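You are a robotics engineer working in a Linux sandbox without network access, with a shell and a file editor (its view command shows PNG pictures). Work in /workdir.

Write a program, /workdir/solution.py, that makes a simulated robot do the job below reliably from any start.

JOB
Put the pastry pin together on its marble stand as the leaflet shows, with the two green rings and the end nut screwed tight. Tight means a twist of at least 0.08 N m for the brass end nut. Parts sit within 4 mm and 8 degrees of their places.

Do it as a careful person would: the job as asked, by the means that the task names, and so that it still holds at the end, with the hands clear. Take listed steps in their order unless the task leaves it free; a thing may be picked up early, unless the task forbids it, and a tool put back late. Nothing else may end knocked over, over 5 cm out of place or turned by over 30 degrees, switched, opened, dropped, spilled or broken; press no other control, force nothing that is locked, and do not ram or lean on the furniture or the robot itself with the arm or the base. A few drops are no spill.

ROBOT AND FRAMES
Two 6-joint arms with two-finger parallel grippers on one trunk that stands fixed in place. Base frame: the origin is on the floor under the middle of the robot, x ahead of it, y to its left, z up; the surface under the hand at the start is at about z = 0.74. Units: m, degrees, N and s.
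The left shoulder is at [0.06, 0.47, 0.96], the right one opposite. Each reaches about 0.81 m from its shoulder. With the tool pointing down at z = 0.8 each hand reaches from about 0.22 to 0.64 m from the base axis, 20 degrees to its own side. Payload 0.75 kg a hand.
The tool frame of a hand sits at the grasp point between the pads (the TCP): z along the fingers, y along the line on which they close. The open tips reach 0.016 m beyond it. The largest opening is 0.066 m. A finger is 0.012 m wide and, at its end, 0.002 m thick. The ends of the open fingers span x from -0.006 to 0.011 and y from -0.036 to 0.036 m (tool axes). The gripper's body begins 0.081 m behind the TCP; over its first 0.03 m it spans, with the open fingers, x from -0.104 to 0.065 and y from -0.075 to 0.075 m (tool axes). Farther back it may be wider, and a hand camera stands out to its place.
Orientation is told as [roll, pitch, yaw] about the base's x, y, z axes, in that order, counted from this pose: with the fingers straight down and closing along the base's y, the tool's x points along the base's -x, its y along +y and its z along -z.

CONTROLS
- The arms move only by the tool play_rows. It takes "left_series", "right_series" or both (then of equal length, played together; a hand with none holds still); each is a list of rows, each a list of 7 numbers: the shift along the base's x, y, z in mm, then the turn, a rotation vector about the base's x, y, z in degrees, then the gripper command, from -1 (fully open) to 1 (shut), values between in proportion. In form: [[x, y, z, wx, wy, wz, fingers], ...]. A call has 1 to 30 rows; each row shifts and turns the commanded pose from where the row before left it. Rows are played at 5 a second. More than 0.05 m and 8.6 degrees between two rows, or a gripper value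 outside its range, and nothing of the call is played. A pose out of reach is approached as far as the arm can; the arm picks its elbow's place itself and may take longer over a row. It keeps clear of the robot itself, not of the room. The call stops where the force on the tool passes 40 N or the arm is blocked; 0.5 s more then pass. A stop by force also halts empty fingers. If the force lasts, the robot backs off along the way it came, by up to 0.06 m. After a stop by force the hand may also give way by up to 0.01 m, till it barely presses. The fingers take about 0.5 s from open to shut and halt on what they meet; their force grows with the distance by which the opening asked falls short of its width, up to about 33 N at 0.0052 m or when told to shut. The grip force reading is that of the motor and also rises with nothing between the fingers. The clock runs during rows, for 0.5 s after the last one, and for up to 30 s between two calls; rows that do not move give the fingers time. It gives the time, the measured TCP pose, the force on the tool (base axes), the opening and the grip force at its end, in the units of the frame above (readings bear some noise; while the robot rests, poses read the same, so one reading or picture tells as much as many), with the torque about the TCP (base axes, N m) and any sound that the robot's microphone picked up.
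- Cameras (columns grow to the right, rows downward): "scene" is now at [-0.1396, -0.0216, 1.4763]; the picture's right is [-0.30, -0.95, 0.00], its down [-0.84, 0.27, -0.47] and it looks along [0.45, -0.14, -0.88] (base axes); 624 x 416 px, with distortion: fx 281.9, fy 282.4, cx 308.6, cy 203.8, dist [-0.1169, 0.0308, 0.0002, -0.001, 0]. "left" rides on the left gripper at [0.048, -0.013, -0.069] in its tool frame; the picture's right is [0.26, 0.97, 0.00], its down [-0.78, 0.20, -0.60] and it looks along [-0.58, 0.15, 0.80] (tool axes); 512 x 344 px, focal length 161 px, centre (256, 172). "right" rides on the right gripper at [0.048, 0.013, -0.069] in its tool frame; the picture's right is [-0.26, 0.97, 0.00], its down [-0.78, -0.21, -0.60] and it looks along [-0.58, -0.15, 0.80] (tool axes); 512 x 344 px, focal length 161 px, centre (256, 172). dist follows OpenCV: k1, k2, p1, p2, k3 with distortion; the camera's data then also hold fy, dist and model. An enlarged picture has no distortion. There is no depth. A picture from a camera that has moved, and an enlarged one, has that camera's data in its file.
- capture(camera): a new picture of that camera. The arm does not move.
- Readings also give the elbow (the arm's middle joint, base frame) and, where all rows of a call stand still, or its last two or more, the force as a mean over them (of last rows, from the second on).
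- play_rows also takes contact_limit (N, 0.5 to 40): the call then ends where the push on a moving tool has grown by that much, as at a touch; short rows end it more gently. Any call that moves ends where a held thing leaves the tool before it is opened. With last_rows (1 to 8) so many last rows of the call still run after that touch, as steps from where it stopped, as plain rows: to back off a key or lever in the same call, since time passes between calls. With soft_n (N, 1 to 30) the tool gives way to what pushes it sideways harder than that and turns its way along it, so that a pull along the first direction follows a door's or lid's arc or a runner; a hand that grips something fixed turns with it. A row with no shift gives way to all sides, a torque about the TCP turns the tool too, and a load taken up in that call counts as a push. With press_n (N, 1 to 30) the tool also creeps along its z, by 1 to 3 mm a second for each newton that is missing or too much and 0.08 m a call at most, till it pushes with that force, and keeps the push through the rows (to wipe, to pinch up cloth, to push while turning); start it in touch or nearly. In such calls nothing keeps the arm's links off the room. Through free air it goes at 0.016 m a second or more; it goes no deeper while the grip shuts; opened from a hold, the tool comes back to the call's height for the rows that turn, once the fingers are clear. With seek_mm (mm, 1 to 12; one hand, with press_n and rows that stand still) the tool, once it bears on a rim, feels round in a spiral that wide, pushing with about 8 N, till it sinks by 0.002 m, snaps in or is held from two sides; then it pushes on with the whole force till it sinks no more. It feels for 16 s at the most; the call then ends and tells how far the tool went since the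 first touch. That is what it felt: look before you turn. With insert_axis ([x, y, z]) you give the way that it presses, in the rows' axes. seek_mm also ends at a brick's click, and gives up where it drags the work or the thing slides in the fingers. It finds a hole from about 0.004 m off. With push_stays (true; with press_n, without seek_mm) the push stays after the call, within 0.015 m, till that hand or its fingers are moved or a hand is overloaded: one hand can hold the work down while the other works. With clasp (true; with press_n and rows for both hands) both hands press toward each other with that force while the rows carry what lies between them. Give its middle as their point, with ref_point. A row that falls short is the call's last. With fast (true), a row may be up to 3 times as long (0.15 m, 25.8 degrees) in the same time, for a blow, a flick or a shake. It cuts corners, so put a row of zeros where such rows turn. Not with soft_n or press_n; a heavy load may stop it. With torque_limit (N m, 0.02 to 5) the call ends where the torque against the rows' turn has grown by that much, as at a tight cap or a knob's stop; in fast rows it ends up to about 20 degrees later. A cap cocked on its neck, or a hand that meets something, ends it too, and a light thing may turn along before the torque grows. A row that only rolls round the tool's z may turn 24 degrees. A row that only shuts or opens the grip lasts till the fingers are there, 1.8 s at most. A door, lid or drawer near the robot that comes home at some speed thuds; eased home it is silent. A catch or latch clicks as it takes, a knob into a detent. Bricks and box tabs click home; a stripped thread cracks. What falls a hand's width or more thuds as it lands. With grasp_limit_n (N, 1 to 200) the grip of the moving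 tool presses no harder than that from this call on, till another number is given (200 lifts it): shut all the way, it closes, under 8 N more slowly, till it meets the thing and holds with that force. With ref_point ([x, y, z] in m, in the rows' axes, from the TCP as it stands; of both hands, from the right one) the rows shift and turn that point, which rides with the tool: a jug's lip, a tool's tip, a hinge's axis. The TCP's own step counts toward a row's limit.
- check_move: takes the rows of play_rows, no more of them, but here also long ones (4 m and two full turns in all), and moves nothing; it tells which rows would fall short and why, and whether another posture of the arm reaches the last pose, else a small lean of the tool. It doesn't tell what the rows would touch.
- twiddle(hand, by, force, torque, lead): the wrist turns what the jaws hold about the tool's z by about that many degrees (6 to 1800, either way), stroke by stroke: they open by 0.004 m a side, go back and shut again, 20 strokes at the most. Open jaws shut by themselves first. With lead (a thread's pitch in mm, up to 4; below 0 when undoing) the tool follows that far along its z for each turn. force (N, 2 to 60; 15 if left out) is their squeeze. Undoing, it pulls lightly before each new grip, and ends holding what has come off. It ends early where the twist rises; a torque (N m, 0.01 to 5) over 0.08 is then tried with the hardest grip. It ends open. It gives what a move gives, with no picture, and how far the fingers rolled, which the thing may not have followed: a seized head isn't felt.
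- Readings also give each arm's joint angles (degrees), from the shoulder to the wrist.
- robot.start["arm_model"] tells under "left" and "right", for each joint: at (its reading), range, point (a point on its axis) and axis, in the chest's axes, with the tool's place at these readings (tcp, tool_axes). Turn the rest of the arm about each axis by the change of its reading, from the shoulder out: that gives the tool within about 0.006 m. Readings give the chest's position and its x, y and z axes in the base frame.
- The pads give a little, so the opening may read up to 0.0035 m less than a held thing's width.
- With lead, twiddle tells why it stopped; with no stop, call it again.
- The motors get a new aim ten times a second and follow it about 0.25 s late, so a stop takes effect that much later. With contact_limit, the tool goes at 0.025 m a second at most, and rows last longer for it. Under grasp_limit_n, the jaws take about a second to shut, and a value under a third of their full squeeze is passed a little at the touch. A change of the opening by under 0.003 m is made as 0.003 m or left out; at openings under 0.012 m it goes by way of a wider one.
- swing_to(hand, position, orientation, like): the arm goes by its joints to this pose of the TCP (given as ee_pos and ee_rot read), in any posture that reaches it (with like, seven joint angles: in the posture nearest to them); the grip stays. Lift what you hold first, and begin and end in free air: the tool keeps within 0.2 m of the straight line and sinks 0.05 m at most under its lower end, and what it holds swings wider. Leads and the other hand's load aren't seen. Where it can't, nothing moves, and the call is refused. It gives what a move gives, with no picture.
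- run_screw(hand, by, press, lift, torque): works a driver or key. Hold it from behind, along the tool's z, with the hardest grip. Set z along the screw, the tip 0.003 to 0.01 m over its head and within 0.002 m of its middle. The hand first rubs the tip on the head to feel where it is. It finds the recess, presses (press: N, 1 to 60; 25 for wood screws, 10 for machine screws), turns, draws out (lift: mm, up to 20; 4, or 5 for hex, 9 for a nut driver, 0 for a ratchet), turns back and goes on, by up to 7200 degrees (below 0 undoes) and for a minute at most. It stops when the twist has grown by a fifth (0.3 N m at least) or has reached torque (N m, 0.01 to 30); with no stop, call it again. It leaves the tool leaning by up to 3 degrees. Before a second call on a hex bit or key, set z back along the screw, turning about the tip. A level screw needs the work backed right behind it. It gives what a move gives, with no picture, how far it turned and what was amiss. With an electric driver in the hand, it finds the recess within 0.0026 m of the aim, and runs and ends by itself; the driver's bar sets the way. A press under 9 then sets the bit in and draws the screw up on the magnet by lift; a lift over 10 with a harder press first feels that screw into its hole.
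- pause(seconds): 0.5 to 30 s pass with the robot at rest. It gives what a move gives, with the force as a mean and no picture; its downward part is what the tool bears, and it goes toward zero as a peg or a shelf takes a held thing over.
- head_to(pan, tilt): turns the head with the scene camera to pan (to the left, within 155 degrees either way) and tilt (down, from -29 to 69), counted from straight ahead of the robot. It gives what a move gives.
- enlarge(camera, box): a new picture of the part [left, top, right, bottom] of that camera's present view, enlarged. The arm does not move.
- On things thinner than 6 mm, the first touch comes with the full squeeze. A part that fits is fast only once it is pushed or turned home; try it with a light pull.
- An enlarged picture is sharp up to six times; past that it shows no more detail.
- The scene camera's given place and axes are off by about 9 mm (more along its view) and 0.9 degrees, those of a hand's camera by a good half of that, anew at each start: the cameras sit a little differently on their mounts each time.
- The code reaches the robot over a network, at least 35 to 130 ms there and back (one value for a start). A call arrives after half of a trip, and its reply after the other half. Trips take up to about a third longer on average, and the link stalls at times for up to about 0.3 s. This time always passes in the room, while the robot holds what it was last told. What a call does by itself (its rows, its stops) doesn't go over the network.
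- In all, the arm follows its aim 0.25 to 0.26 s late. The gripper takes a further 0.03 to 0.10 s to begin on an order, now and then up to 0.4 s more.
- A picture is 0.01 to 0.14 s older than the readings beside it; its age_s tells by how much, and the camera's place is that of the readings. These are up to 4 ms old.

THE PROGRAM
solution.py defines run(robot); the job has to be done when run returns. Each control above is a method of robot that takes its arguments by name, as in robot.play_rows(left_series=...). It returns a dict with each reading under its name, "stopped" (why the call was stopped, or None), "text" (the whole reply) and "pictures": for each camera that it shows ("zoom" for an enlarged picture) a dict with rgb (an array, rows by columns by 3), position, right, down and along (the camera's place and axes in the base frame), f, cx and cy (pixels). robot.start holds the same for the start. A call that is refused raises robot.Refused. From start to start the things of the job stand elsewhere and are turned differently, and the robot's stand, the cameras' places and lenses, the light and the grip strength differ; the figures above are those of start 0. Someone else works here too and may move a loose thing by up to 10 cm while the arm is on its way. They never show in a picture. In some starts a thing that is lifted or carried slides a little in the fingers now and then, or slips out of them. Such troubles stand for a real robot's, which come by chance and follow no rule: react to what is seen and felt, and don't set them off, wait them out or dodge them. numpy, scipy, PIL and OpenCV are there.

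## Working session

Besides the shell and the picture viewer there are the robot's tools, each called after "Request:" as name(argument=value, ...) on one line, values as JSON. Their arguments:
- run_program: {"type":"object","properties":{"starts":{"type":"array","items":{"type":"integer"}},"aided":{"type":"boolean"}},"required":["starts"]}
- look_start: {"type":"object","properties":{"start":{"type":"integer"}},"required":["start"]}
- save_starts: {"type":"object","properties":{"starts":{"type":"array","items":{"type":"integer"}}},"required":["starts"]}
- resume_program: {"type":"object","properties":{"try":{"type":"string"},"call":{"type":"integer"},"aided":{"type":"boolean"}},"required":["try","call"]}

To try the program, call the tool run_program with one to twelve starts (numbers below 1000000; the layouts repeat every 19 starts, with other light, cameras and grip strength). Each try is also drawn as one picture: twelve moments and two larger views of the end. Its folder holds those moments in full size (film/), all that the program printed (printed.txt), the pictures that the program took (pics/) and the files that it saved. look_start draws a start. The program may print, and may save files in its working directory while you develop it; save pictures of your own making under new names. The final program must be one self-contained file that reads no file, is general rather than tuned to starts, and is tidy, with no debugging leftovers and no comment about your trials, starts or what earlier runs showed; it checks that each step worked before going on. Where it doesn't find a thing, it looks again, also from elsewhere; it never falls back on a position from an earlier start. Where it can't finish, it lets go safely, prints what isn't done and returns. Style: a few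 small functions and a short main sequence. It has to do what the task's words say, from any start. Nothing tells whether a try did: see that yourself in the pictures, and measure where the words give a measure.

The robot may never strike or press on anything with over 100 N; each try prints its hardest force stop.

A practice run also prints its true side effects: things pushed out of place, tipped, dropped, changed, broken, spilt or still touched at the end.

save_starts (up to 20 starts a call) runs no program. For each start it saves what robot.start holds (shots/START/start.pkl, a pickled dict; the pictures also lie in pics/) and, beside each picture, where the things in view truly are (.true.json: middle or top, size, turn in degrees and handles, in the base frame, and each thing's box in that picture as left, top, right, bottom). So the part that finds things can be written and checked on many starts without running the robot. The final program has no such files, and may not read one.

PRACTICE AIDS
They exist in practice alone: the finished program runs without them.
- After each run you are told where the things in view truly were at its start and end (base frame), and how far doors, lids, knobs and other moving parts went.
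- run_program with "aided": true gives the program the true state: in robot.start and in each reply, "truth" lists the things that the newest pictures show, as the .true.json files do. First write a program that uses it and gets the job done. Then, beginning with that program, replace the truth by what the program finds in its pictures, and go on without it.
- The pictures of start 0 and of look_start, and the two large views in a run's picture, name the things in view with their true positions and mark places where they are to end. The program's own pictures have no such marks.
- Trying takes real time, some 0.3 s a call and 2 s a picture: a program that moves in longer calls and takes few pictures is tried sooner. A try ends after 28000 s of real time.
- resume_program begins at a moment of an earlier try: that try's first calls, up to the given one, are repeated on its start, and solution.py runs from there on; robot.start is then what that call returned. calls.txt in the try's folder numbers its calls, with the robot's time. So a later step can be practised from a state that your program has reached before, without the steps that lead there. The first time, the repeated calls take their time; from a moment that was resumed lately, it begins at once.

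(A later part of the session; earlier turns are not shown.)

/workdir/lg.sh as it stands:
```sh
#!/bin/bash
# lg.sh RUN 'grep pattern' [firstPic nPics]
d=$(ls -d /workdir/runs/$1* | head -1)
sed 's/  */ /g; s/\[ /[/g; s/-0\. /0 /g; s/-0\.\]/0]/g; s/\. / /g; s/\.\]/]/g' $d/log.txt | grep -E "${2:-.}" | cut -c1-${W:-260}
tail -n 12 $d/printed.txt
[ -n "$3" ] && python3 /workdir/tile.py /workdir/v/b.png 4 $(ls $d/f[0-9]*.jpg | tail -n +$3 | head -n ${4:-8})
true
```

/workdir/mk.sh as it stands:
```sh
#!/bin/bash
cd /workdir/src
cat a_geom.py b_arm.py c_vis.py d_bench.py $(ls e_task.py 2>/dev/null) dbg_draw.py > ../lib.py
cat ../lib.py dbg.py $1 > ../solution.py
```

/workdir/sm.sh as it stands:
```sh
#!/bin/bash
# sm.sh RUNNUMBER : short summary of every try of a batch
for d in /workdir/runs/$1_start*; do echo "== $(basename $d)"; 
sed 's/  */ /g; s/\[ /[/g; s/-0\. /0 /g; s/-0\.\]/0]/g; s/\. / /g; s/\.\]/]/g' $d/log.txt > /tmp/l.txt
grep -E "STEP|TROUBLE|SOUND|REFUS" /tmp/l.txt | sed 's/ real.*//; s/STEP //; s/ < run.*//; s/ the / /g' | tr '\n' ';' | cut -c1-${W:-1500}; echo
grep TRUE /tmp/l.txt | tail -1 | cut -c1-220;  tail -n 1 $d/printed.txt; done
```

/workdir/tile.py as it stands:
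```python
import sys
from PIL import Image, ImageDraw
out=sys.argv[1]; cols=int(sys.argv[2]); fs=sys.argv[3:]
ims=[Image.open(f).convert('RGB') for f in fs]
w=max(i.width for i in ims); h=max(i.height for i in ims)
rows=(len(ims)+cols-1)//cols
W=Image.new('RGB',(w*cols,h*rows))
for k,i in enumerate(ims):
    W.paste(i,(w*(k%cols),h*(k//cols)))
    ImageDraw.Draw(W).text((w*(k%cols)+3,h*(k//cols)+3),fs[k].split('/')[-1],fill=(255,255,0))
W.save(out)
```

Request:
resume_program(try="039_start32", call=224, aided=true)

```text
start 32: the program ran to its end; ended at 525 s after 73 calls; force stops 0; side effects: pin barrel is still touched; pin axle is still touched; picture: runs/044_start32/film.png
truly, at the start (base frame, m): marble pin stand middle [0.568, -0.005, 0.762], turned 99.0 degrees; pin barrel middle [0.466, 0.035, 0.781], turned -179.0 degrees; green gauge ring middle [0.542, 0.11, 0.744], turned 89.0 degrees; green gauge ring middle [0.486, -0.217, 0.744], turned -167.0 degrees; handled axle middle [0.399, -0.017, 0.766], turned 87.0 degrees; loose pin handle middle [0.452, 0.235, 0.775], turned -152.0 degrees; brass end nut middle [0.362, 0.23, 0.749], turned 49.0 degrees; tamarind ball middle [0.49, 0.367, 0.755], turned -97.0 degrees; orange gauge ring middle [0.575, 0.265, 0.744], turned -90.0 degrees; coconut tart middle [0.575, 0.367, 0.751], turned -90.0 degrees; coconut tart middle [0.49, 0.443, 0.751], turned -97.0 degrees; notched rest middle [0.437, -0.016, 0.754], turned -89.0 degrees; coconut drop middle [0.575, 0.443, 0.754], turned -90.0 degrees; pink coconut square middle [0.66, 0.367, 0.754], turned -83.0 degrees; pink coconut square middle [0.66, 0.443, 0.754], turned -83.0 degrees; orange gauge ring middle [0.575, -0.195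, 0.744], turned -90.0 degrees
truly, at the end (base frame, m): marble pin stand middle [0.569, -0.005, 0.762], turned 99.0 degrees; pin barrel middle [0.569, -0.011, 0.79], turned 9.0 degrees; green gauge ring middle [0.556, 0.073, 0.789], turned -171.0 degrees; green gauge ring middle [0.583, -0.094, 0.789], turned -171.0 degrees; handled axle middle [0.568, -0.006, 0.789], turned -170.0 degrees; loose pin handle middle [0.407, 0.362, 0.775], turned 179.0 degrees; brass end nut middle [0.362, 0.23, 0.749], turned 49.0 degrees; orange gauge ring middle [0.575, -0.195, 0.744], turned -90.0 degrees; notched rest middle [0.436, -0.016, 0.754], turned -89.0 degrees; pastry pin leaflet middle [0.747, -0.033, 0.873], turned -94.0 degrees; orange gauge ring middle [0.575, 0.265, 0.744], turned -90.0 degrees; coconut tart middle [0.575, 0.367, 0.751], turned -90.0 degrees; tamarind ball middle [0.49, 0.367, 0.755], turned -97.0 degrees; pink coconut square middle [0.66, 0.367, 0.754], turned -83.0 degrees; coconut drop middle [0.575, 0.443, 0.754], turned -90.0 degrees; coconut tart middle [0.49, 0.443, 0.751], turned -97.0 degrees
```

```bash
cd /workdir && W=150 ./lg.sh 044 'ERR|PRESS|part|TRUE|Error|TROUB|right [0-9.]* axle|scene [0-9.]* scene|DRAG|BORE' | sed 's/TRUE [^|]*//; s/| loose.*//; s/ stand.*//' | tail -n +2
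```

```text
[230] | barrel [0 0 -6] t90 | green [0 -1 79] t90 | green [-1 -1 -91] t90 | axle [169 -24 16] t90 
[245] ERR arm only axle [0.7 6.4 2.2] tilt 89 89.1
[255] PRESS left [-0.3 0.6 -4.2]0.6 [-1.6, 1.3, 5.4]
[257] f008 right 0.71 axle[-0.7 -0.1 -0.4 0 -1.9 0.2]
[257] f008 right 0.82 axle[0.1 -0.1 -1.3 0 -0.2 0.1]
[259] f009 right 0.82 axle[0 0 -0.1 0 -0.1 0 ]
[259] f009 right 0.83 axle[0 0 0 0 0 0]
[265] f010 right 0.82 axle[0 -0.1 0.2 0 -0.6 -0.1]
[265] f010 right 0.81 axle[0 0 0 0 0 0]
[266] f011 scene 0.82 scene[0.6 -0.6 0.1 0 0.1 0 ]
[266] ERR axle [-3.5 1.6 0.4] tilt 91 89.5
[266] BORE [-0.3 -1.2 244.5]
[267] part 1 [-0.1 0.2 0.5 0.1 -0.1 0 ] [-12.0, -5.1, 0.4]
[268] | barrel [1 0 -6] t90 | green [1 -1 79] t90 | green [0 -1 -91] t90 | axle [0 1 -218] t91 
[269] part 2 [0.9 -0.5 1.4 0.1 0 -0.2] [-12.2, -5.5, 0.4]
[270] | barrel [1 0 -6] t90 | green [1 -1 79] t90 | green [0 -1 -91] t90 | axle [0 1 -189] t90 
[271] part 1 [0.4 -0.3 1.4 -0.2 0 -0.2] [-11.8, -7.0, 1.1]
[272] | barrel [1 0 -6] t90 | green [1 -1 79] t90 | green [0 -1 -91] t90 | axle [0 0 -155] t90 
[273] part 2 [0.7 -0.2 1.1 -0.1 0.2 0 ] [-12.3, -7.5, 1.3]
[274] | barrel [1 0 -6] t90 | green [1 -1 79] t90 | green [0 -1 -91] t90 | axle [1 0 -119] t90 
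[275] part 1 [0.9 -0.2 0.8 -0.1 0.1 0 ] [-12.7, -9.4, 0.3]
[276] | barrel [1 0 -6] t90 | green [1 -1 79] t90 | green [0 -1 -91] t90 | axle [1 -1 -83] t90 
[277] part 2 [-0.3 2.4 1 0.2 -0.2 0.1] [-14.8, -12.6, 1.0]
[278] | barrel [1 0 -6] t90 | green [1 -1 79] t90 | green [0 -1 -91] t89 | axle [1 -1 -49] t90 
[295] DRAG right [-7.8 49.8 -0.5] [-6.1 48 1.1]
[296] f014 scene 0.78 scene[0.5 -0.2 -0.1 0.1 0.1 -0.1]
[297] | barrel [1 0 -6] t90 | green [1 -1 79] t90 | green [0 -1 -90] t90 | axle [1 -1 -1] t90 
```

```bash
cd /workdir && ./mk.sh x_0.py && rm -rf src_v4 && cp -r src src_v4
```

```text
(no output)
```

Request:
run_program(starts=[58,51,21,25], aided=true)

```text
start 58: the program ran to its end; ended at 982 s after 463 calls; force stops 0; side effects: none; picture: runs/045_start58/film.png
truly, at the start (base frame, m): marble pin stand middle [0.528, -0.07, 0.762], turned -90.0 degrees; pin barrel middle [0.431, -0.032, 0.781], turned 175.0 degrees; green gauge ring middle [0.463, -0.206, 0.744], turned -82.0 degrees; green gauge ring middle [0.376, -0.294, 0.744], turned 175.0 degrees; handled axle middle [0.359, -0.076, 0.766], turned 81.0 degrees; loose pin handle middle [0.38, 0.157, 0.775], turned -22.0 degrees; brass end nut middle [0.441, 0.168, 0.749], turned 117.0 degrees; notched rest middle [0.397, -0.079, 0.754], turned -95.0 degrees; tamarind ball middle [0.44, 0.267, 0.755], turned -97.0 degrees; orange gauge ring middle [0.525, 0.165, 0.744], turned -90.0 degrees; coconut tart middle [0.525, 0.267, 0.751], turned -90.0 degrees; coconut tart middle [0.44, 0.343, 0.751], turned -97.0 degrees; coconut drop middle [0.525, 0.343, 0.754], turned -90.0 degrees; pink coconut square middle [0.61, 0.267, 0.754], turned -83.0 degrees; orange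 gauge ring middle [0.525, -0.295, 0.744], turned -90.0 degrees; pink coconut square middle [0.61, 0.343, 0.754], turned -83.0 degrees
truly, at the end (base frame, m): marble pin stand middle [0.529, -0.07, 0.762], turned -90.0 degrees; pin barrel middle [0.529, -0.072, 0.79], turned 0.0 degrees; green gauge ring middle [0.529, -0.156, 0.789], turned 0.0 degrees; green gauge ring middle [0.528, 0.013, 0.789], turned 0.0 degrees; handled axle middle [0.529, -0.067, 0.789], turned 0.0 degrees; loose pin handle middle [0.529, 0.054, 0.788], turned 0.0 degrees; brass end nut middle [0.529, 0.098, 0.789], turned 0.0 degrees; short divider middle [0.352, 0.525, 0.759], turned -90.0 degrees; short divider middle [0.381, 0.525, 0.759], turned -90.0 degrees; short divider middle [0.41, 0.525, 0.759], turned -90.0 degrees; long divider middle [0.439, 0.525, 0.759], turned -90.0 degrees; divider rack middle [0.41, 0.525, 0.747], turned -90.0 degrees; long divider middle [0.468, 0.525, 0.759], turned -90.0 degrees; coconut tart middle [0.44, 0.343, 0.751], turned -97.0 degrees; tamarind ball middle [0.44, 0.267, 0.755], turned -97.0 degrees; coconut drop middle [0.525, 0.343, 0.754], turned -90.0 degrees
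The pin is together; the nut took a twist of 0.16 N m.

start 51: the program crashed; ended at 61 s after 81 calls; force stops 0; side effects: none; picture: runs/045_start51/film.png
truly, at the start (base frame, m): marble pin stand middle [0.568, -0.005, 0.762], turned 99.0 degrees; pin barrel middle [0.466, 0.035, 0.781], turned -179.0 degrees; green gauge ring middle [0.542, 0.11, 0.744], turned 89.0 degrees; green gauge ring middle [0.486, -0.217, 0.744], turned -167.0 degrees; handled axle middle [0.399, -0.017, 0.766], turned 87.0 degrees; loose pin handle middle [0.452, 0.235, 0.775], turned -152.0 degrees; brass end nut middle [0.362, 0.23, 0.749], turned 49.0 degrees; tamarind ball middle [0.49, 0.367, 0.755], turned -97.0 degrees; notched rest middle [0.437, -0.016, 0.754], turned -89.0 degrees; orange gauge ring middle [0.575, 0.265, 0.744], turned -90.0 degrees; coconut tart middle [0.575, 0.367, 0.751], turned -90.0 degrees; coconut tart middle [0.49, 0.443, 0.751], turned -97.0 degrees; coconut drop middle [0.575, 0.443, 0.754], turned -90.0 degrees; orange gauge ring middle [0.575, -0.195, 0.744], turned -90.0 degrees; pink coconut square middle [0.66, 0.367, 0.754], turned -83.0 degrees; pink coconut square middle [0.66, 0.443, 0.754], turned -83.0 degrees
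truly, at the end (base frame, m): marble pin stand middle [0.568, -0.005, 0.762], turned 99.0 degrees; pin barrel middle [0.466, 0.035, 0.781], turned -179.0 degrees; green gauge ring middle [0.542, 0.11, 0.744], turned 89.0 degrees; green gauge ring middle [0.486, -0.217, 0.744], turned -167.0 degrees; handled axle middle [0.399, -0.017, 0.766], turned 87.0 degrees; loose pin handle middle [0.452, 0.235, 0.775], turned -152.0 degrees; brass end nut middle [0.362, 0.23, 0.749], turned 49.0 degrees; notched rest middle [0.437, -0.016, 0.754], turned -89.0 degrees; short divider middle [0.402, 0.625, 0.759], turned -90.0 degrees; coconut tart middle [0.49, 0.443, 0.751], turned -97.0 degrees; short divider middle [0.431, 0.625, 0.759], turned -90.0 degrees; tamarind ball middle [0.49, 0.367, 0.755], turned -97.0 degrees; short divider middle [0.46, 0.625, 0.759], turned -90.0 degrees; orange gauge ring middle [0.575, -0.195, 0.744], turned -90.0 degrees; divider rack middle [0.46, 0.625, 0.747], turned -90.0 degrees; long divider middle [0.489, 0.625, 0.759], turned -90.0 degrees
While trying to find the parts: the left camera does not show the fingers.
While trying to find the parts: the left camera does not show the fingers.
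While trying to find the parts: the left camera does not show the fingers.
While trying to find the parts: the left camera does not show the fingers.
While trying to find the parts: the left camera does not show the fingers.
While trying to find the parts: the left camera does not show the fingers.
While trying to find the parts: the left camera does not show the fingers.
While trying to find the parts: the left camera does not show the fingers.
While trying to find the parts: the left camera does not show the fingers.
Traceback (most recent call last):
  File "solution.py", line 1577, in run
    _run(robot)
    ~~~~^^^^^^^
  File "solution.py", line 1429, in run
    let_go(bench)
    ~~~~~~^^^^^^^
  File "solution.py", line 1405, in let_go
    withdraw(bench, arm)
    ~~~~~~~~^^^^^^^^^^^^
  File "solution.py", line 1052, in withdraw
    go_home(bench, arm)
    ~~~~~~~^^^^^^^^^^^^
  File "solution.py", line 865, in go_home
    travel(bench, arm, arm.tool_at(arm.home))
    ~~~~~~^^^^^^^^^^^^^^^^^^^^^^^^^^^^^^^^^^^
  File "solution.py", line 837, in travel
    goal, points = arm.solve(target), np.vstack(bench.obstacles(arm.load))
                                                ~~~~~~~~~~~~~~~^^^^^^^^^^
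  File "solution.py", line 595, in obstacles
    return np.vstack([carry(t.pose, t.shape.cloud) for t in self.things if t not in but]), self.clutter
           ~~~~~~~~~^^^^^^^^^^^^^^^^^^^^^^^^^^^^^^^^^^^^^^^^^^^^^^^^^^^^^^^^^^^^^^^^^^^^^
ValueError: need at least one array to concatenate

start 21: the program ran to its end; ended at 1358 s after 704 calls; force stops 0; side effects: none; picture: runs/045_start21/film.png
truly, at the start (base frame, m): marble pin stand middle [0.457, -0.104, 0.762], turned -94.0 degrees; pin barrel middle [0.375, -0.084, 0.781], turned 179.0 degrees; green gauge ring middle [0.46, -0.235, 0.744], turned 11.0 degrees; green gauge ring middle [0.309, -0.351, 0.744], turned 93.0 degrees; handled axle middle [0.305, -0.132, 0.766], turned 84.0 degrees; loose pin handle middle [0.385, 0.137, 0.775], turned 126.0 degrees; brass end nut middle [0.467, 0.003, 0.749], turned -133.0 degrees; tamarind ball middle [0.39, 0.217, 0.755], turned -97.0 degrees; orange gauge ring middle [0.475, 0.115, 0.744], turned -90.0 degrees; notched rest middle [0.343, -0.133, 0.754], turned -92.0 degrees; coconut tart middle [0.475, 0.217, 0.751], turned -90.0 degrees; coconut tart middle [0.39, 0.293, 0.751], turned -97.0 degrees; coconut drop middle [0.475, 0.293, 0.754], turned -90.0 degrees; pink coconut square middle [0.56, 0.217, 0.754], turned -83.0 degrees; pastry pin leaflet middle [0.623, -0.112, 0.873], turned -90.0 degrees; orange gauge ring middle [0.475, -0.345, 0.744], turned -90.0 degrees
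truly, at the end (base frame, m): marble pin stand middle [0.458, -0.104, 0.762], turned -93.0 degrees; pin barrel middle [0.458, -0.106, 0.79], turned -3.0 degrees; green gauge ring middle [0.453, -0.191, 0.789], turned 177.0 degrees; green gauge ring middle [0.463, -0.022, 0.789], turned -3.0 degrees; handled axle middle [0.458, -0.101, 0.789], turned 177.0 degrees; loose pin handle middle [0.466, 0.02, 0.788], turned 177.0 degrees; brass end nut middle [0.468, 0.064, 0.789], turned -3.0 degrees; short divider middle [0.302, 0.475, 0.759], turned -90.0 degrees; short divider middle [0.331, 0.475, 0.759], turned -90.0 degrees; short divider middle [0.36, 0.475, 0.759], turned -90.0 degrees; long divider middle [0.389, 0.475, 0.759], turned -90.0 degrees; divider rack middle [0.36, 0.475, 0.747], turned -90.0 degrees; long divider middle [0.418, 0.475, 0.759], turned -90.0 degrees; coconut tart middle [0.39, 0.293, 0.751], turned -97.0 degrees; pink coconut square middle [0.39, 0.657, 0.754], turned -97.0 degrees; orange gauge ring middle [0.475, -0.345, 0.744], turned -90.0 degrees
While trying to screw the nut tight: the right arm was stopped: out of reach.
While trying to screw the nut tight: the right arm was stopped: out of reach.
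While trying to screw the nut tight: the right arm was stopped: out of reach.
While trying to screw the nut tight: the right arm was stopped: out of reach.
While trying to screw the nut tight: the right arm was stopped: out of reach.
While trying to screw the nut tight: the right arm was stopped: out of reach.
The pin is together; the nut took a twist of 0.18 N m.

start 25: the program ran to its end; ended at 935 s after 467 calls; force stops 0; side effects: none; picture: runs/045_start25/film.png
truly, at the start (base frame, m): marble pin stand middle [0.525, -0.062, 0.762], turned -88.0 degrees; pin barrel middle [0.418, -0.014, 0.781], turned -174.0 degrees; green gauge ring middle [0.531, -0.194, 0.744], turned 112.0 degrees; green gauge ring middle [0.39, -0.302, 0.744], turned 111.0 degrees; handled axle middle [0.355, -0.071, 0.766], turned 92.0 degrees; loose pin handle middle [0.529, 0.069, 0.775], turned -8.0 degrees; brass end nut middle [0.446, 0.137, 0.749], turned -76.0 degrees; notched rest middle [0.393, -0.067, 0.754], turned -84.0 degrees; tamarind ball middle [0.44, 0.267, 0.755], turned -97.0 degrees; orange gauge ring middle [0.525, 0.165, 0.744], turned -90.0 degrees; coconut tart middle [0.525, 0.267, 0.751], turned -90.0 degrees; coconut tart middle [0.44, 0.343, 0.751], turned -97.0 degrees; coconut drop middle [0.525, 0.343, 0.754], turned -90.0 degrees; pink coconut square middle [0.61, 0.267, 0.754], turned -83.0 degrees; pastry pin leaflet middle [0.71, -0.071, 0.873], turned -96.0 degrees; pink coconut square middle [0.61, 0.343, 0.754], turned -83.0 degrees
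truly, at the end (base frame, m): marble pin stand middle [0.525, -0.062, 0.762], turned -90.0 degrees; pin barrel middle [0.525, -0.036, 0.791], turned -24.0 degrees; green gauge ring middle [0.526, -0.121, 0.795], turned 0.0 degrees; green gauge ring middle [0.525, 0.05, 0.787], turned -5.0 degrees; handled axle middle [0.525, -0.031, 0.79], turned 5.0 degrees; loose pin handle middle [0.525, 0.092, 0.784], turned 179.0 degrees; brass end nut middle [0.525, 0.141, 0.783], turned -180.0 degrees; short divider middle [0.352, 0.525, 0.759], turned -90.0 degrees; short divider middle [0.381, 0.525, 0.759], turned -90.0 degrees; short divider middle [0.41, 0.525, 0.759], turned -90.0 degrees; long divider middle [0.439, 0.525, 0.759], turned -90.0 degrees; divider rack middle [0.41, 0.525, 0.747], turned -90.0 degrees; long divider middle [0.468, 0.525, 0.759], turned -90.0 degrees; coconut tart middle [0.44, 0.343, 0.751], turned -97.0 degrees; tamarind ball middle [0.44, 0.267, 0.755], turned -97.0 degrees; coconut drop middle [0.525, 0.343, 0.754], turned -90.0 degrees
While trying to fit the loose handle: the left hand does not see the stand.
While trying to screw the nut tight: the right arm was stopped: out of reach.
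While trying to screw the nut tight: the left arm was stopped: stopped in row 10 (left hand): the held thing left the tool; the commanded pose is now the measured one.
While trying to screw the nut tight: the green ring is not found.
While trying to lay the barrel on the stand: the barrel is not where it was.
While trying to lay the barrel on the stand: the barrel is not where it was.
While trying to lay the barrel on the stand: the barrel is not where it was.
While trying to lay the barrel on the stand: the barrel is not where it was.
While trying to lay the barrel on the stand: the barrel is not where it was.
Not done: lay the barrel on the stand, and the steps after it.
```

```bash
cd /workdir && W=900 ./sm.sh 045
```

```text
== 045_start21
[42] move loose handle aside;[64] move end nut aside;[93] lay barrel on stand;[123] fit left ring;[185] fit right ring;[226] fit axle;[296] fit loose handle;[341] screw nut tight;[356] TROUBLE right arm was stopped: out of reach @ play < follow < swing < __init__ < fit_nut;[366] screw nut tight;[429] TROUBLE right arm was stopped: out of reach @ play < follow < swing < turn < cturn < fit_nut;[446] screw nut tight;[458] TROUBLE right arm was stopped: out of reach @ play < follow < swing < __init__ < fit_nut;[468] screw nut tight;[481] TROUBLE right arm was stopped: out of reach @ play < follow < swing < __init__ < fit_nut;[491] screw nut tight;[562] TROUBLE right arm was stopped: out of reach @ play < follow < swing < turn < cturn < fit_nut;[579] screw nut tight;[609] TROUBLE right arm was stopped: out of reach @ play < follow < swing < turn < cturn < fit_nut;[626] screw nut tight;[704] N

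[704] TRUE [0.458, -0.104, 0.762] 87.0 | barrel [0 0 -2] t90 | green [0 -1 -87] t90 | green [-1 -1 82] t90 | axle [0 -1 3] t90 | loose [-1 -2 124] t90 | brass [-1 -1 168] t90
The pin is together; the nut took a twist of 0.18 N m.
== 045_start25
[44] move loose handle aside;[66] lay barrel on stand;[94] fit left ring;[152] fit right ring;[192] fit axle;[259] fit loose handle;[281] TROUBLE left hand does not see stand @ see_pin < line_up < fit_handle;[296] fit loose handle;[333] screw nut tight;[368] TROUBLE right arm was stopped: out of reach @ play < follow < swing < turn < cturn < start_nut;[375] TROUBLE left arm was stopped: stopped in row 10 (left hand): held thing left tool; commanded pose is now measured one @ play < follow < travel < go_home < withdraw < hands_home;[393] TROUBLE green ring is not found @ find < refresh;[399] lay barrel on stand;[403] TROUBLE barrel is not where it was @ grasp < pick < fetch < lay_barrel;[414] lay barrel on stand;[418] TROUBLE barrel is not where it was @ grasp < pick < fetch < lay_barrel;[429] lay barrel on stand;[433] TROUBLE barrel is not where it was @ grasp < pick < fetch < lay_barrel

[459] TRUE [0.525, -0.062, 0.762] 90.0 | barrel [0 1 26] t88 | green [-1 5 -59] t88 | green [0 -3 112] t88 | axle [0 0 31] t92 | loose [0 -6 154] t92 | brass [0 -7 203] t92
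Not done: lay the barrel on the stand, and the steps after it.
== 045_start51
[9] TROUBLE left camera does not show fingers @ calibrate_camera < get_ready;[18] TROUBLE left camera does not show fingers @ calibrate_camera < get_ready;[27] TROUBLE left camera does not show fingers @ calibrate_camera < get_ready;[36] TROUBLE left camera does not show fingers @ calibrate_camera < get_ready;[45] TROUBLE left camera does not show fingers @ calibrate_camera < get_ready;[54] TROUBLE left camera does not show fingers @ calibrate_camera < get_ready;[63] TROUBLE left camera does not show fingers @ calibrate_camera < get_ready;[72] TROUBLE left camera does not show fingers @ calibrate_camera < get_ready;[81] TROUBLE left camera does not show fingers @ calibrate_camera < get_ready;

ValueError: need at least one array to concatenate
== 045_start58
[44] lay barrel on stand;[74] fit left ring;[135] fit right ring;[177] fit axle;[246] fit loose handle;[301] screw nut tight;[463] None;

[463] TRUE [0.529, -0.07, 0.762] 90.0 | barrel [0 0 -2] t90 | green [0 -1 -86] t90 | green [1 -1 83] t90 | axle [0 -1 3] t90 | loose [0 -2 124] t90 | brass [0 -1 168] t90
The pin is together; the nut took a twist of 0.16 N m.
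```

```bash
cd /workdir; head -4 runs/045_start51/log.txt | cut -c1-120; for s in 21 25; do grep -B1 'out of reach' runs/045_start$s/raw.txt | grep -oE 'right_joint angles[^|]*|right hand out of reach[^|]*' | sed 's/right hand out of reach, approached as far as the arm can//' | cut -c1-260 | head -8; done; d=runs/045_start51; python3 tile.py v/b.png 3 $d/f001.jpg $d/f002.jpg $d/f003.jpg
```

```text
[5] f001 left 0.33 left[-15.1  -5.8  10.    0.4   0.1   0. ]
[7] f002 left 0.29 left[-13.9  -6.4   8.2   0.2  -0.    0.1]
[9] f003 left 0.39 left[-15.   -5.7  12.6   0.1   0.1   0.2]
[9] TROUBLE the left camera does not show the fingers @ calibrate_camera < get_ready < run < run < <module> < _run_code
right_joint angles: [35.4, 23.1, 0.0, 123.1, -76.4, 10.4, 17.2] 
: row 6 (row 6: the arm can't take that pose from this posture; short by 0.007 m and 2.0 degrees) 
right_joint angles: [35.6, 23.0, 0.0, 123.0, -73.9, 11.1, 14.7] 
: row 14 (row 14: the arm can't take that pose from this posture; short by 0.007 m and 2.0 degrees) 
right_joint angles: [35.3, 23.0, 0.0, 122.9, -74.3, 10.7, 14.9] 
: row 6 (row 6: the arm can't take that pose from this posture; short by 0.007 m and 2.0 degrees) 
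right_joint angles: [35.2, 22.9, 0.0, 122.8, -73.5, 10.5, 13.7] 
: row 6 (row 6: the arm can't take that pose from this posture; short by 0.008 m and 2.0 degrees) 
right_joint angles: [34.8, 33.0, 0.0, 106.7, -77.5, 9.6, 12.1] 
: row 6 (row 6: the arm can't take that pose from this posture; short by 0.004 m and 2.0 degrees) 
```

View /workdir/v/b.png

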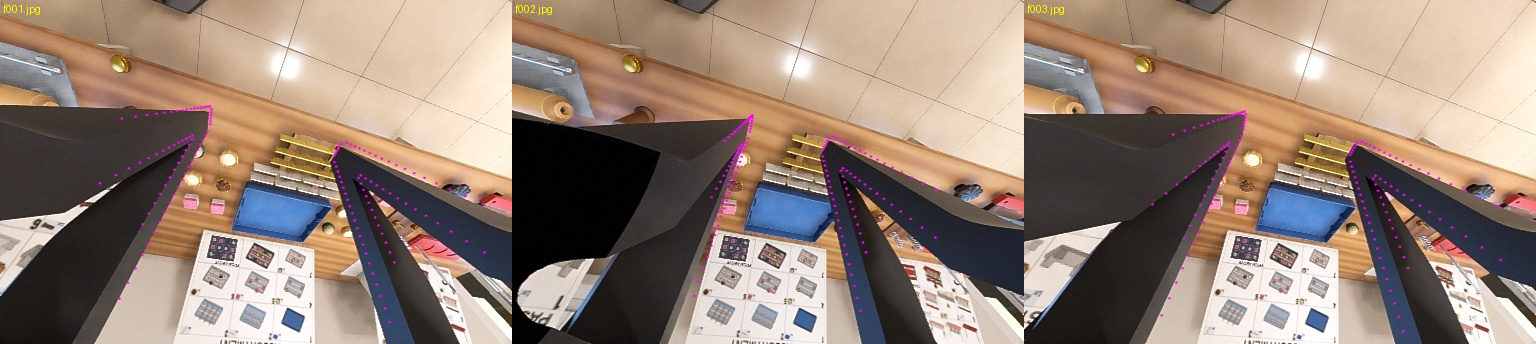

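```bash
cd /workdir; wc -l src/*.py; cat src/a_geom.py src/b_arm.py
```

```text
  198 src/a_geom.py
  196 src/b_arm.py
  158 src/c_vis.py
  346 src/d_bench.py
  134 src/dbg.py
   13 src/dbg_draw.py
  532 src/e_task.py
    1 src/x_0.py
   25 src/x_a.py
   22 src/x_cal.py
   27 src/x_collect.py
   19 src/x_e.py
   18 src/x_fric.py
   11 src/x_p.py
 1700 total
"""Put the pastry pin together on its stand.

Lengths are in mm, angles in degrees, and poses are 4 x 4 matrices in the base frame.
Every part is found by fitting a model of its edges to the pictures.
"""
from contextlib import suppress
from functools import partial

import cv2
import numpy as np
from numpy.linalg import inv, norm
from scipy.linalg import block_diag
from scipy.spatial import ConvexHull, cKDTree
from scipy.spatial.transform import Rotation

TABLE = 740.0
DECK_FRONT, DECK_TOP = 205, 838


class Trouble(Exception):
    """A step could not be done."""


# ---------------------------------------------------------------- geometry

def unit(v):
    return v / np.maximum(norm(v, axis=-1, keepdims=True), 1e-12)


def pose(position, rotation=np.eye(3)):
    matrix = np.eye(4)
    matrix[:3, :3], matrix[:3, 3] = rotation, position
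    return matrix


def shift(x=0, y=0, z=0):
    return pose([x, y, z])


def twist(six):
    return pose(six[:3], cv2.Rodrigues(np.radians(np.array(six[3:], float)))[0])


def turn(x=0, y=0, z=0):
    return twist([0, 0, 0, x, y, z])


def gap(start, end):
    """The shift and the rotation vector that take one pose to another."""
    spin = Rotation.from_matrix(end[:3, :3] @ start[:3, :3].T)
    return np.r_[end[:3, 3] - start[:3, 3], spin.as_rotvec(degrees=True)]


def nudged(start, six):
    return pose(start[:3, 3] + six[:3], twist(six)[:3, :3] @ start[:3, :3])


def carry(matrix, points):
    return points @ matrix[:3, :3].T + matrix[:3, 3]


def grid(*axes):
    return np.stack(np.meshgrid(*axes), -1).reshape(-1, len(axes)).astype(float)


def pivots(frame, angles):
    """The moves that turn things about the y of this frame."""
    return [frame @ turn(y=angle) @ inv(frame) for angle in angles]


def lying(x, y, height, heading):
    """The pose of a thing whose z is level and whose y points up."""
    return shift(x, y, TABLE + height) @ turn(z=heading + 90) @ turn(x=90)


# ---------------------------------------------------------------- shapes

class Lathe:
    """A body turned about z, given by the (z, radius) corners of its outside and its bore."""

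    def __init__(self, outer, bore=()):
        self.outer, self.bore = np.array(outer, float), np.array(bore, float).reshape(-1, 2)
        self.corners = np.vstack([self.circle(z, r, 12)[0] for z, r in self.outer])
        levels = np.arange(self.outer[0, 0], self.outer[-1, 0], 8)
        self.cloud = np.vstack([self.corners] + [self.circle(z, np.interp(z, *self.outer.T), 12)[0] for z in levels])

    @staticmethod
    def circle(z, radius, count):
        angle = np.arange(count) * 2 * np.pi / count
        c, s = np.cos(angle), np.sin(angle)
        return np.c_[c * radius, s * radius, 0 * c + z], np.c_[-s, c, 0 * c]

    def edges(self, eye):
        """Points on the rims and on the outline as seen from eye, with their directions."""
        found = [self.circle(z, r, int(16 + 1.5 * r)) for z, r in np.vstack([self.outer, self.bore]) if r]
        for (z0, r0), (z1, r1) in zip(self.outer, self.outer[1:]):
            if r0 == r1 and z1 - z0 > 3:
                z = np.linspace(z0, z1, int(6 + (z1 - z0) / 5))[1:-1]
                for sign in (1, -1):
                    angle = np.arctan2(eye[1], eye[0]) + sign * np.arccos(r0 / max(r0, norm(eye[:2])))
                    found.append((grid([r0 * np.cos(angle)], [r0 * np.sin(angle)], z), grid([0], [0], 0 * z + 1)))
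        return [np.vstack(column) for column in zip(*found)]

    def hides(self, eye, points):
        """Which points lie behind the body; each ray is sampled where it crosses the bounding cylinder."""
        rays = eye - points + 1e-6
        square = (rays[:, :2] ** 2).sum(1)
        middle = -(points * rays)[:, :2].sum(1) / square
        half = np.sqrt((middle ** 2 + (self.outer[:, 1].max() ** 2 - (points[:, :2] ** 2).sum(1)) / square).clip(0))
        low, high = np.sort((self.outer[[0, -1], 0] - points[:, 2:]) / rays[:, 2:]).T
        first, last = np.maximum(middle - half, low).clip(0, 1), np.minimum(middle + half, high).clip(0, 1)
        steps = first[:, None] + (last - first)[:, None] * np.linspace(0.1, 1, 30) ** 2
        along = points[:, None] + rays[:, None] * steps[..., None]
        radius, z = norm(along[..., :2], axis=2), along[..., 2]
        inside = (z > self.outer[0, 0] + 0.1) & (z < self.outer[-1, 0] - 0.1)
        inside &= radius < np.interp(z, *self.outer.T) - 0.1
        if len(self.bore):
            inside &= radius > np.interp(z, *self.bore.T) + 0.1
        return inside.any(1)


class Solid:
    """A body made of convex pieces, with the straight edges by which it is known."""

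    def __init__(self, pieces, lines=(), cloud=None):
        self.pieces = [np.array(piece, float) for piece in pieces]
        self.corners = np.vstack(self.pieces)
        self.planes = [np.unique(ConvexHull(piece).equations.round(6), axis=0) for piece in self.pieces]
        self.points = self.directions = np.zeros((0, 3))
        for a, b in np.array(lines, float):
            steps = np.linspace(0, 1, int(min(6 + norm(b - a) / 4, 40)))[1:-1, None]
            self.points = np.vstack([self.points, a + steps * (b - a)])
            self.directions = np.vstack([self.directions, 0 * steps + unit(b - a)])
        self.cloud = self.points if cloud is None else cloud

    def edges(self, eye):
        return self.points, self.directions

    def hides(self, eye, points):
        hidden = np.zeros(len(points), bool)
        for planes in self.planes:
            height = points @ planes[:, :3].T + planes[:, 3] + 0.1
            rate = (eye - points) @ planes[:, :3].T + 1e-9
            enter = np.where(rate < 0, -height / rate, 0).max(1)
            leave = np.where(rate > 0, -height / rate, 1).min(1)
            hidden |= np.maximum(enter, 0) < np.minimum(leave, 1)
        return hidden

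    def distances(self, points):
        """How near the points come to each piece."""
        return np.array([(points @ p[:, :3].T + p[:, 3]).max(1).min(initial=99) for p in self.planes])


def stand_shape():
    pieces, lines = [grid([-36, 36], [0, 12.7], [-65, 65])], []
    rim = [(36, 65), (36, -65), (-36, -65), (-36, 65), (36, 65)]
    lines += [((a, y, b), (c, y, d)) for y in (2.9, 12.7) for (a, b), (c, d) in zip(rim, rim[1:])]
    vee = [(-32, 12.7), (-32, 43.2), (-27.2, 43.2), (0, 16), (27.2, 43.2), (32, 43.2), (32, 12.7)]
    for ends in ((36, 60), (-36, -60)):
        pieces += [[(x, y, z) for x, y in half + [(0, 12.7)] for z in ends] for half in (vee[:4], vee[3:])]
        lines += [((*a, z), (*b, z)) for z in ends for a, b in zip(vee, vee[1:])]
        lines += [((*a, ends[0]), (*a, ends[1])) for a in vee[1:-1]]
    return Solid(pieces, lines)


def finger_shape(opening):
    marks = np.array([[9.0, 0.12, 15.84], [-0.8, 0, 15.41], [3.0, 1.58, -2.51], [-21.6, 4.96, -50],
                      [20.2, 3.62, -38], [13.1, 3.46, -45], [-12.6, 5.12, -52], [8.7, 0.79, 17],
                      [20.6, 21.87, -38]])
    body = np.vstack([grid([-0.8, 9], [0.3, 2], [15.5]), grid([-21, 24], [5.3, 24], [-48]),
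                      grid([36], [6, 24], [-55]), grid([-20, 30], [7, 25], [-81])])
    pieces, lines = [], []
    for mirror in ([1, 1, 1], [1, -1, 1]):
        pieces.append((body + [0, opening / 2, 0]) * mirror)
        lines += list(((marks + [0, opening / 2, 0]) * mirror)[[[0, 1], [1, 3], [0, 4], [2, 5], [2, 6], [7, 8]]])
    return Solid(pieces, lines)


def leaflet_shape():
    """A card with a printed frame; it leans back by 30 degrees from its lower edge."""
    lean, lines = turn(z=30), []
    for y, z in ((2, 210), (2, -210), (9.5, 202), (9.5, -202)):
        lines += [((0, y, 0), (0, y, z)), ((0, y, z), (0, 70, z))]
    face = grid([0], np.arange(2, 307, 16), np.arange(-210, 211, 15))
    return Solid([carry(lean, grid([0, -4], [2, 306], [-210, 210]))], carry(lean, np.array(lines)), carry(lean, face))


STAND, LEAFLET = stand_shape(), leaflet_shape()
SPIGOT = [(79, 23.9), (80, 23), (80.01, 15), (88.5, 15), (90, 13.5)]
BARREL = Lathe([(-z, r) for z, r in SPIGOT[::-1]] + SPIGOT, [(-90, 8), (-84, 4.4), (84, 4.4), (90, 8)])
RING = Lathe([(-4.5, 28), (4.5, 28)], [(-4.5, 16.7), (-3.2, 15.4), (3.2, 15.4), (4.5, 16.7)])
KNOB = [(0, 19), (5, 19), (5.01, 12.5), (67.7, 12.5), (70, 11)]
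HANDLE = Lathe(KNOB, [(0, 7.3), (5, 4.5), (70, 4.5)])
AXLE = Lathe([(-260, 3), (-259, 4), (-0.01, 4)] + KNOB)
AXLE_END = Lathe([(-28, 4), (-0.01, 4)] + KNOB)
NUT = Lathe([(0, 13.1), (10.2, 13.1), (14.2, 10.9), (18, 0)], [(0, 5.5), (1.2, 4.3), (12, 4.3), (12.1, 0)])
BULK = Solid([grid([-28, 24], [-75, 75], [-110, -81]), grid([40, 66], [-24, 24], [-90, -65]),
              grid([-104, -58], [-23, 23], [-130, -90]), grid([-25, 25], [-30, 30], [-230, -110])])


# ---------------------------------------------------------------- the arms

UPPER_ARM, FOREARM, HAND = np.array([59.55, 0, 300]), 300, 199.7
LOWEST = np.array([-170, -99, 16, -170, 8, -170])
HIGHEST = np.array([170, 66, 173, 170, 121, 170])
SAG, FRICTION = np.array([[0, -1.0, -0.47, 0, -0.08, 0], [0.27, 0.66, 0.44, 0.1, 0.1, 0.18]])
AIM_NOISE = np.array([0.12, 0.12, 0.17, 0.25, 0.16, 0.28])
LOCAL_ERROR = (0.7, 0.7, 0.7, 0.2, 0.2, 0.2)
CAMERA_MOUNT = {'right': [47.8, 12.65, -69.7, -25.67, -33.38, 100.8],
                'left': [47.8, -12.65, -69.7, -31.14, -23.99, 72.44]}


class Arm:
    """An arm that makes up for the errors of its readings and for the friction in its joints.

    `error` holds what the pictures tell about the readings: six joint offsets, a shift of
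    the shoulder, and a small twist of the tool that is good near the last picture only.
    `lead` holds, for each joint, how far its aim must lie ahead: for sag and for friction.
    """

    def __init__(self, robot, name, pair):
        self.robot, self.name, self.pair, self.side = robot, name, pair, 1 if name == 'left' else -1
        pair.append(self)
        chest = pose(np.array(robot.start['chest position']) * 1000, np.array(robot.start['chest axes']).T)
        self.shoulder = chest @ pose(np.array(robot.start['arm_model'][name]['point'][1]) * 1000)
        self.signs = np.array([-self.side, 1, 1, -self.side, 1, -self.side])
        self.home = np.array([0, -20, 118, 0, 80, 0.0])
        self.error, self.doubt = np.zeros(15), spread(*[2] * 6, 15, 15, 8, *LOCAL_ERROR)
        self.lead = np.c_[SAG, FRICTION]
        self.lead_doubt = np.array([np.diag([0.25, w / 5]) ** 2 for w in FRICTION])
        self.command, self.load, self.grip, self.way_back = -1, None, None, None
        self.calibrated = self.aim_known = False
        self.read(robot.start)
        self.sent, self.seen_from = self.forward(self.joints), self.joints
        self.camera = Thing(name, place=twist(CAMERA_MOUNT[name]), on=self)

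    def forward(self, q):
        upper = turn(z=q[0]) @ turn(y=q[1])
        wrist = upper @ pose(UPPER_ARM) @ turn(y=q[2]) @ shift(z=FOREARM)
        return self.shoulder @ wrist @ turn(z=q[3]) @ turn(y=q[4]) @ turn(z=q[5]) @ shift(z=HAND)

    def tool_at(self, q):
        return pose(self.error[6:9]) @ self.forward(q + self.error[:6]) @ twist(self.error[9:])

    @property
    def pose(self):
        return self.tool_at(self.joints)

    def solve(self, target):
        """The joint readings at which the tool truly has this pose; None if out of reach."""
        wrist = inv(self.shoulder) @ pose(-self.error[6:9]) @ target @ inv(twist(self.error[9:])) @ shift(z=-HAND)
        (x, y, z), upper = wrist[:3, 3], norm(UPPER_ARM)
        cosine = (x * x + y * y + z * z - upper ** 2 - FOREARM ** 2) / (2 * upper * FOREARM)
        if abs(cosine) >= 1:
            return None
        bend, kink = np.arccos(cosine), np.arctan2(UPPER_ARM[0], UPPER_ARM[2])
        lean = np.arctan2(np.hypot(x, y), z) - np.arctan2(FOREARM * np.sin(bend), upper + FOREARM * cosine)
        q = np.degrees([np.arctan2(y, x), lean - kink, bend + kink])
        m = turn(y=-q[1] - q[2]) @ turn(z=-q[0]) @ wrist
        rest = np.arctan2([m[1, 2], np.hypot(m[0, 2], m[1, 2]), m[2, 1]], [m[0, 2], m[2, 2], -m[2, 0]])
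        q = np.r_[q, np.degrees(rest)] - self.error[:6]
        return q if (q > LOWEST).all() and (q < HIGHEST).all() else None

    def read(self, reply):
        """Take in a reply; the tool's position is read more finely than the joints and refines them."""
        q = np.delete(reply[self.name + '_joint angles'], 2) * self.signs
        tool = self.forward(q)
        slope = np.array([self.forward(q + d)[:3, 3] - tool[:3, 3] for d in np.eye(6) * 0.01]).T * 100
        miss = np.array(reply[self.name + '_ee_pos']) * 1000 - tool[:3, 3]
        self.joints = q + slope.T @ np.linalg.solve(slope @ slope.T + np.eye(3), miss)
        self.opening = reply[self.name + '_gripper_width'] * 1000
        self.reply = reply

    def order(self, control, **arguments):
        """Work one of the robot's controls; its reply tells about both arms."""
        reply = getattr(self.robot, control)(**arguments)
        for arm in self.pair:
            arm.read(reply)
        return reply

    def play(self, aims, **options):
        """Send the joints through these aims."""
        for first in range(0, len(aims), 30):
            rows, sent = [], self.sent
            for aim in aims[first:first + 30]:
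                step = gap(sent, self.forward(aim))
                step = np.r_[step[:3].round(1), step[3:].round(2)]
                sent = nudged(sent, step)
                rows.append([*map(float, step), self.command])
            reply = self.order('play_rows', **{self.name + '_series': rows}, **options)
            self.sent = sent
            if reply['stopped'] or 'out of reach' in reply['text']:
                self.sent, self.aim_known = self.forward(self.joints), False
                raise Trouble(f'the {self.name} arm was stopped: {reply["stopped"] or "out of reach"}')

    def follow(self, path, learn=True):
        """Move along a path of joint readings, each joint's aim leading it by its friction."""
        sag, friction = self.lead.T
        ways, way = [], np.zeros(6)
        for step in np.diff([self.joints, *path], axis=0):
            way = np.where(abs(step) > 0.02, np.sign(step), way)
            ways.append(way)
        aims = [q + sag + friction * w for q, w in zip([self.joints, *path], [ways[0], *ways])]
        moved = norm(path[-1] - self.joints)
        self.play([*aims[len(path) == 1:], aims[-1], aims[-1]])
        if learn and self.aim_known:
            self.learn_lead(aims[-1] - self.joints, way, moved)

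    def learn_lead(self, needed, way, moved):
        for j, doubt in enumerate(self.lead_doubt):
            doubt += np.diag([min(0.02 + 0.006 * moved, 0.3), min(0.005 + 0.001 * moved, 0.03)]) ** 2
            if way[j]:
                row = np.array([1, way[j]])
                gain = doubt @ row / (row @ doubt @ row + AIM_NOISE[j] ** 2)
                self.lead[j] += gain * (needed[j] - row @ self.lead[j])
                doubt -= np.outer(gain, row @ doubt)
        self.lead[:, 1] = self.lead[:, 1].clip(0.3 * FRICTION, 2.5 * FRICTION)

    def relax(self):
        """Aim at the middle of the joints' friction, so that the arm does not creep while it waits."""
        self.play([self.joints + self.lead[:, 0]])

    def line(self, target, stride=10, learn=True):
        """Move the tool straight to the target, about stride mm in a row."""
        start = self.pose
        whole = gap(start, target)
        count = max(1, int(norm(whole[:3]) / stride), int(norm(whole[3:]) / 3))
        path = [self.solve(nudged(start, whole * (k + 1) / count)) for k in range(count)]
        if any(q is None for q in path) or abs(np.diff([self.joints, *path], axis=0)).max() > 45:
            raise Trouble(f'the {self.name} arm cannot reach along its way')
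        self.follow(path, learn)

    def settle(self, target, within=1.0, stride=10, learn=True):
        """Go to the target and correct until the tool is there, or rests on something."""
        stuck = 0
        for _ in range(8):
            before = self.pose
            self.line(target, stride, learn and not stuck)
            miss = gap(self.pose, target)
            stuck += norm(gap(before, self.pose)[:3]) < 0.45
            if stuck > 1 or norm(miss[:3]) < within and norm(miss[3:]) < within * 0.6:
                return

    def drag(self, way, stride=2):
        """Shift the tool against friction: what it falls short by is added to the aim."""
        start, extra = self.pose, 1.5
        for _ in range(4):
            self.line(pose(way + unit(way) * extra) @ start, stride, learn=False)
            short = (way - gap(start, self.pose)[:3]) @ unit(way)
            extra += min(short, 3)
            if short < 0.8:
                break
        self.relax()

    def sweep(self, stops):
        """The path that leads joint by joint through these postures."""
        path = [self.joints]
        for stop in stops:
            way = stop - path[-1]
            pace = max(norm(gap(self.forward(q), self.forward(q + way / 20)) / ([28] * 3 + [6] * 3))
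                       for q in np.linspace(path[-1], stop, 8))
            path += list(np.linspace(path[-1], stop, int(pace * 20) + 2)[1:])
        return path[1:]

    def swing_home(self):
        """Swing to the home posture; this also tells the program where the robot's aim lies."""
        tool = self.forward(self.home)
        angles = Rotation.from_matrix((tool @ turn(y=180))[:3, :3]).as_euler('xyz', degrees=True)
        self.order('swing_to', hand=self.name, position=(tool[:3, 3] / 1000).tolist(), orientation=angles.tolist(),
                   like=np.insert(self.home * self.signs, 2, 0).tolist())
        self.sent, self.aim_known = tool, True

    def set_fingers(self, opening, **options):
        self.command = float(np.clip(1 - opening / 33, -1, 1))
        self.order('play_rows', **{self.name + '_series': [[0] * 6 + [self.command]] * 3}, **options)

    def holds(self):
        return self.command == 1 and -5 < self.opening - self.grip.width < 2.5

    def fingers(self):
        return Thing('fingers', finger_shape(self.opening), on=self)

    def hand(self):
        return [self.fingers(), Thing('hand', BULK, on=self)]

    def view(self, points, screens=(), zoom=2.2):
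        """A picture of these points from the hand's camera."""
        kept = np.exp(-norm(self.joints - self.seen_from) / 60)
        fade = np.r_[np.ones(9), np.full(6, kept)]
        self.error, self.seen_from = self.error * fade, self.joints
        self.doubt = self.doubt * np.outer(fade, fade) + (1.02 - kept ** 2) * spread(*[0] * 9, *LOCAL_ERROR)
        lens = self.robot.start['pictures'][self.name]
        picture = enlarged(self.robot, self.name, lens, carry(inv(self.camera.pose), points), zoom)
        return View(self.camera, picture, [self.fingers(), *screens])
```

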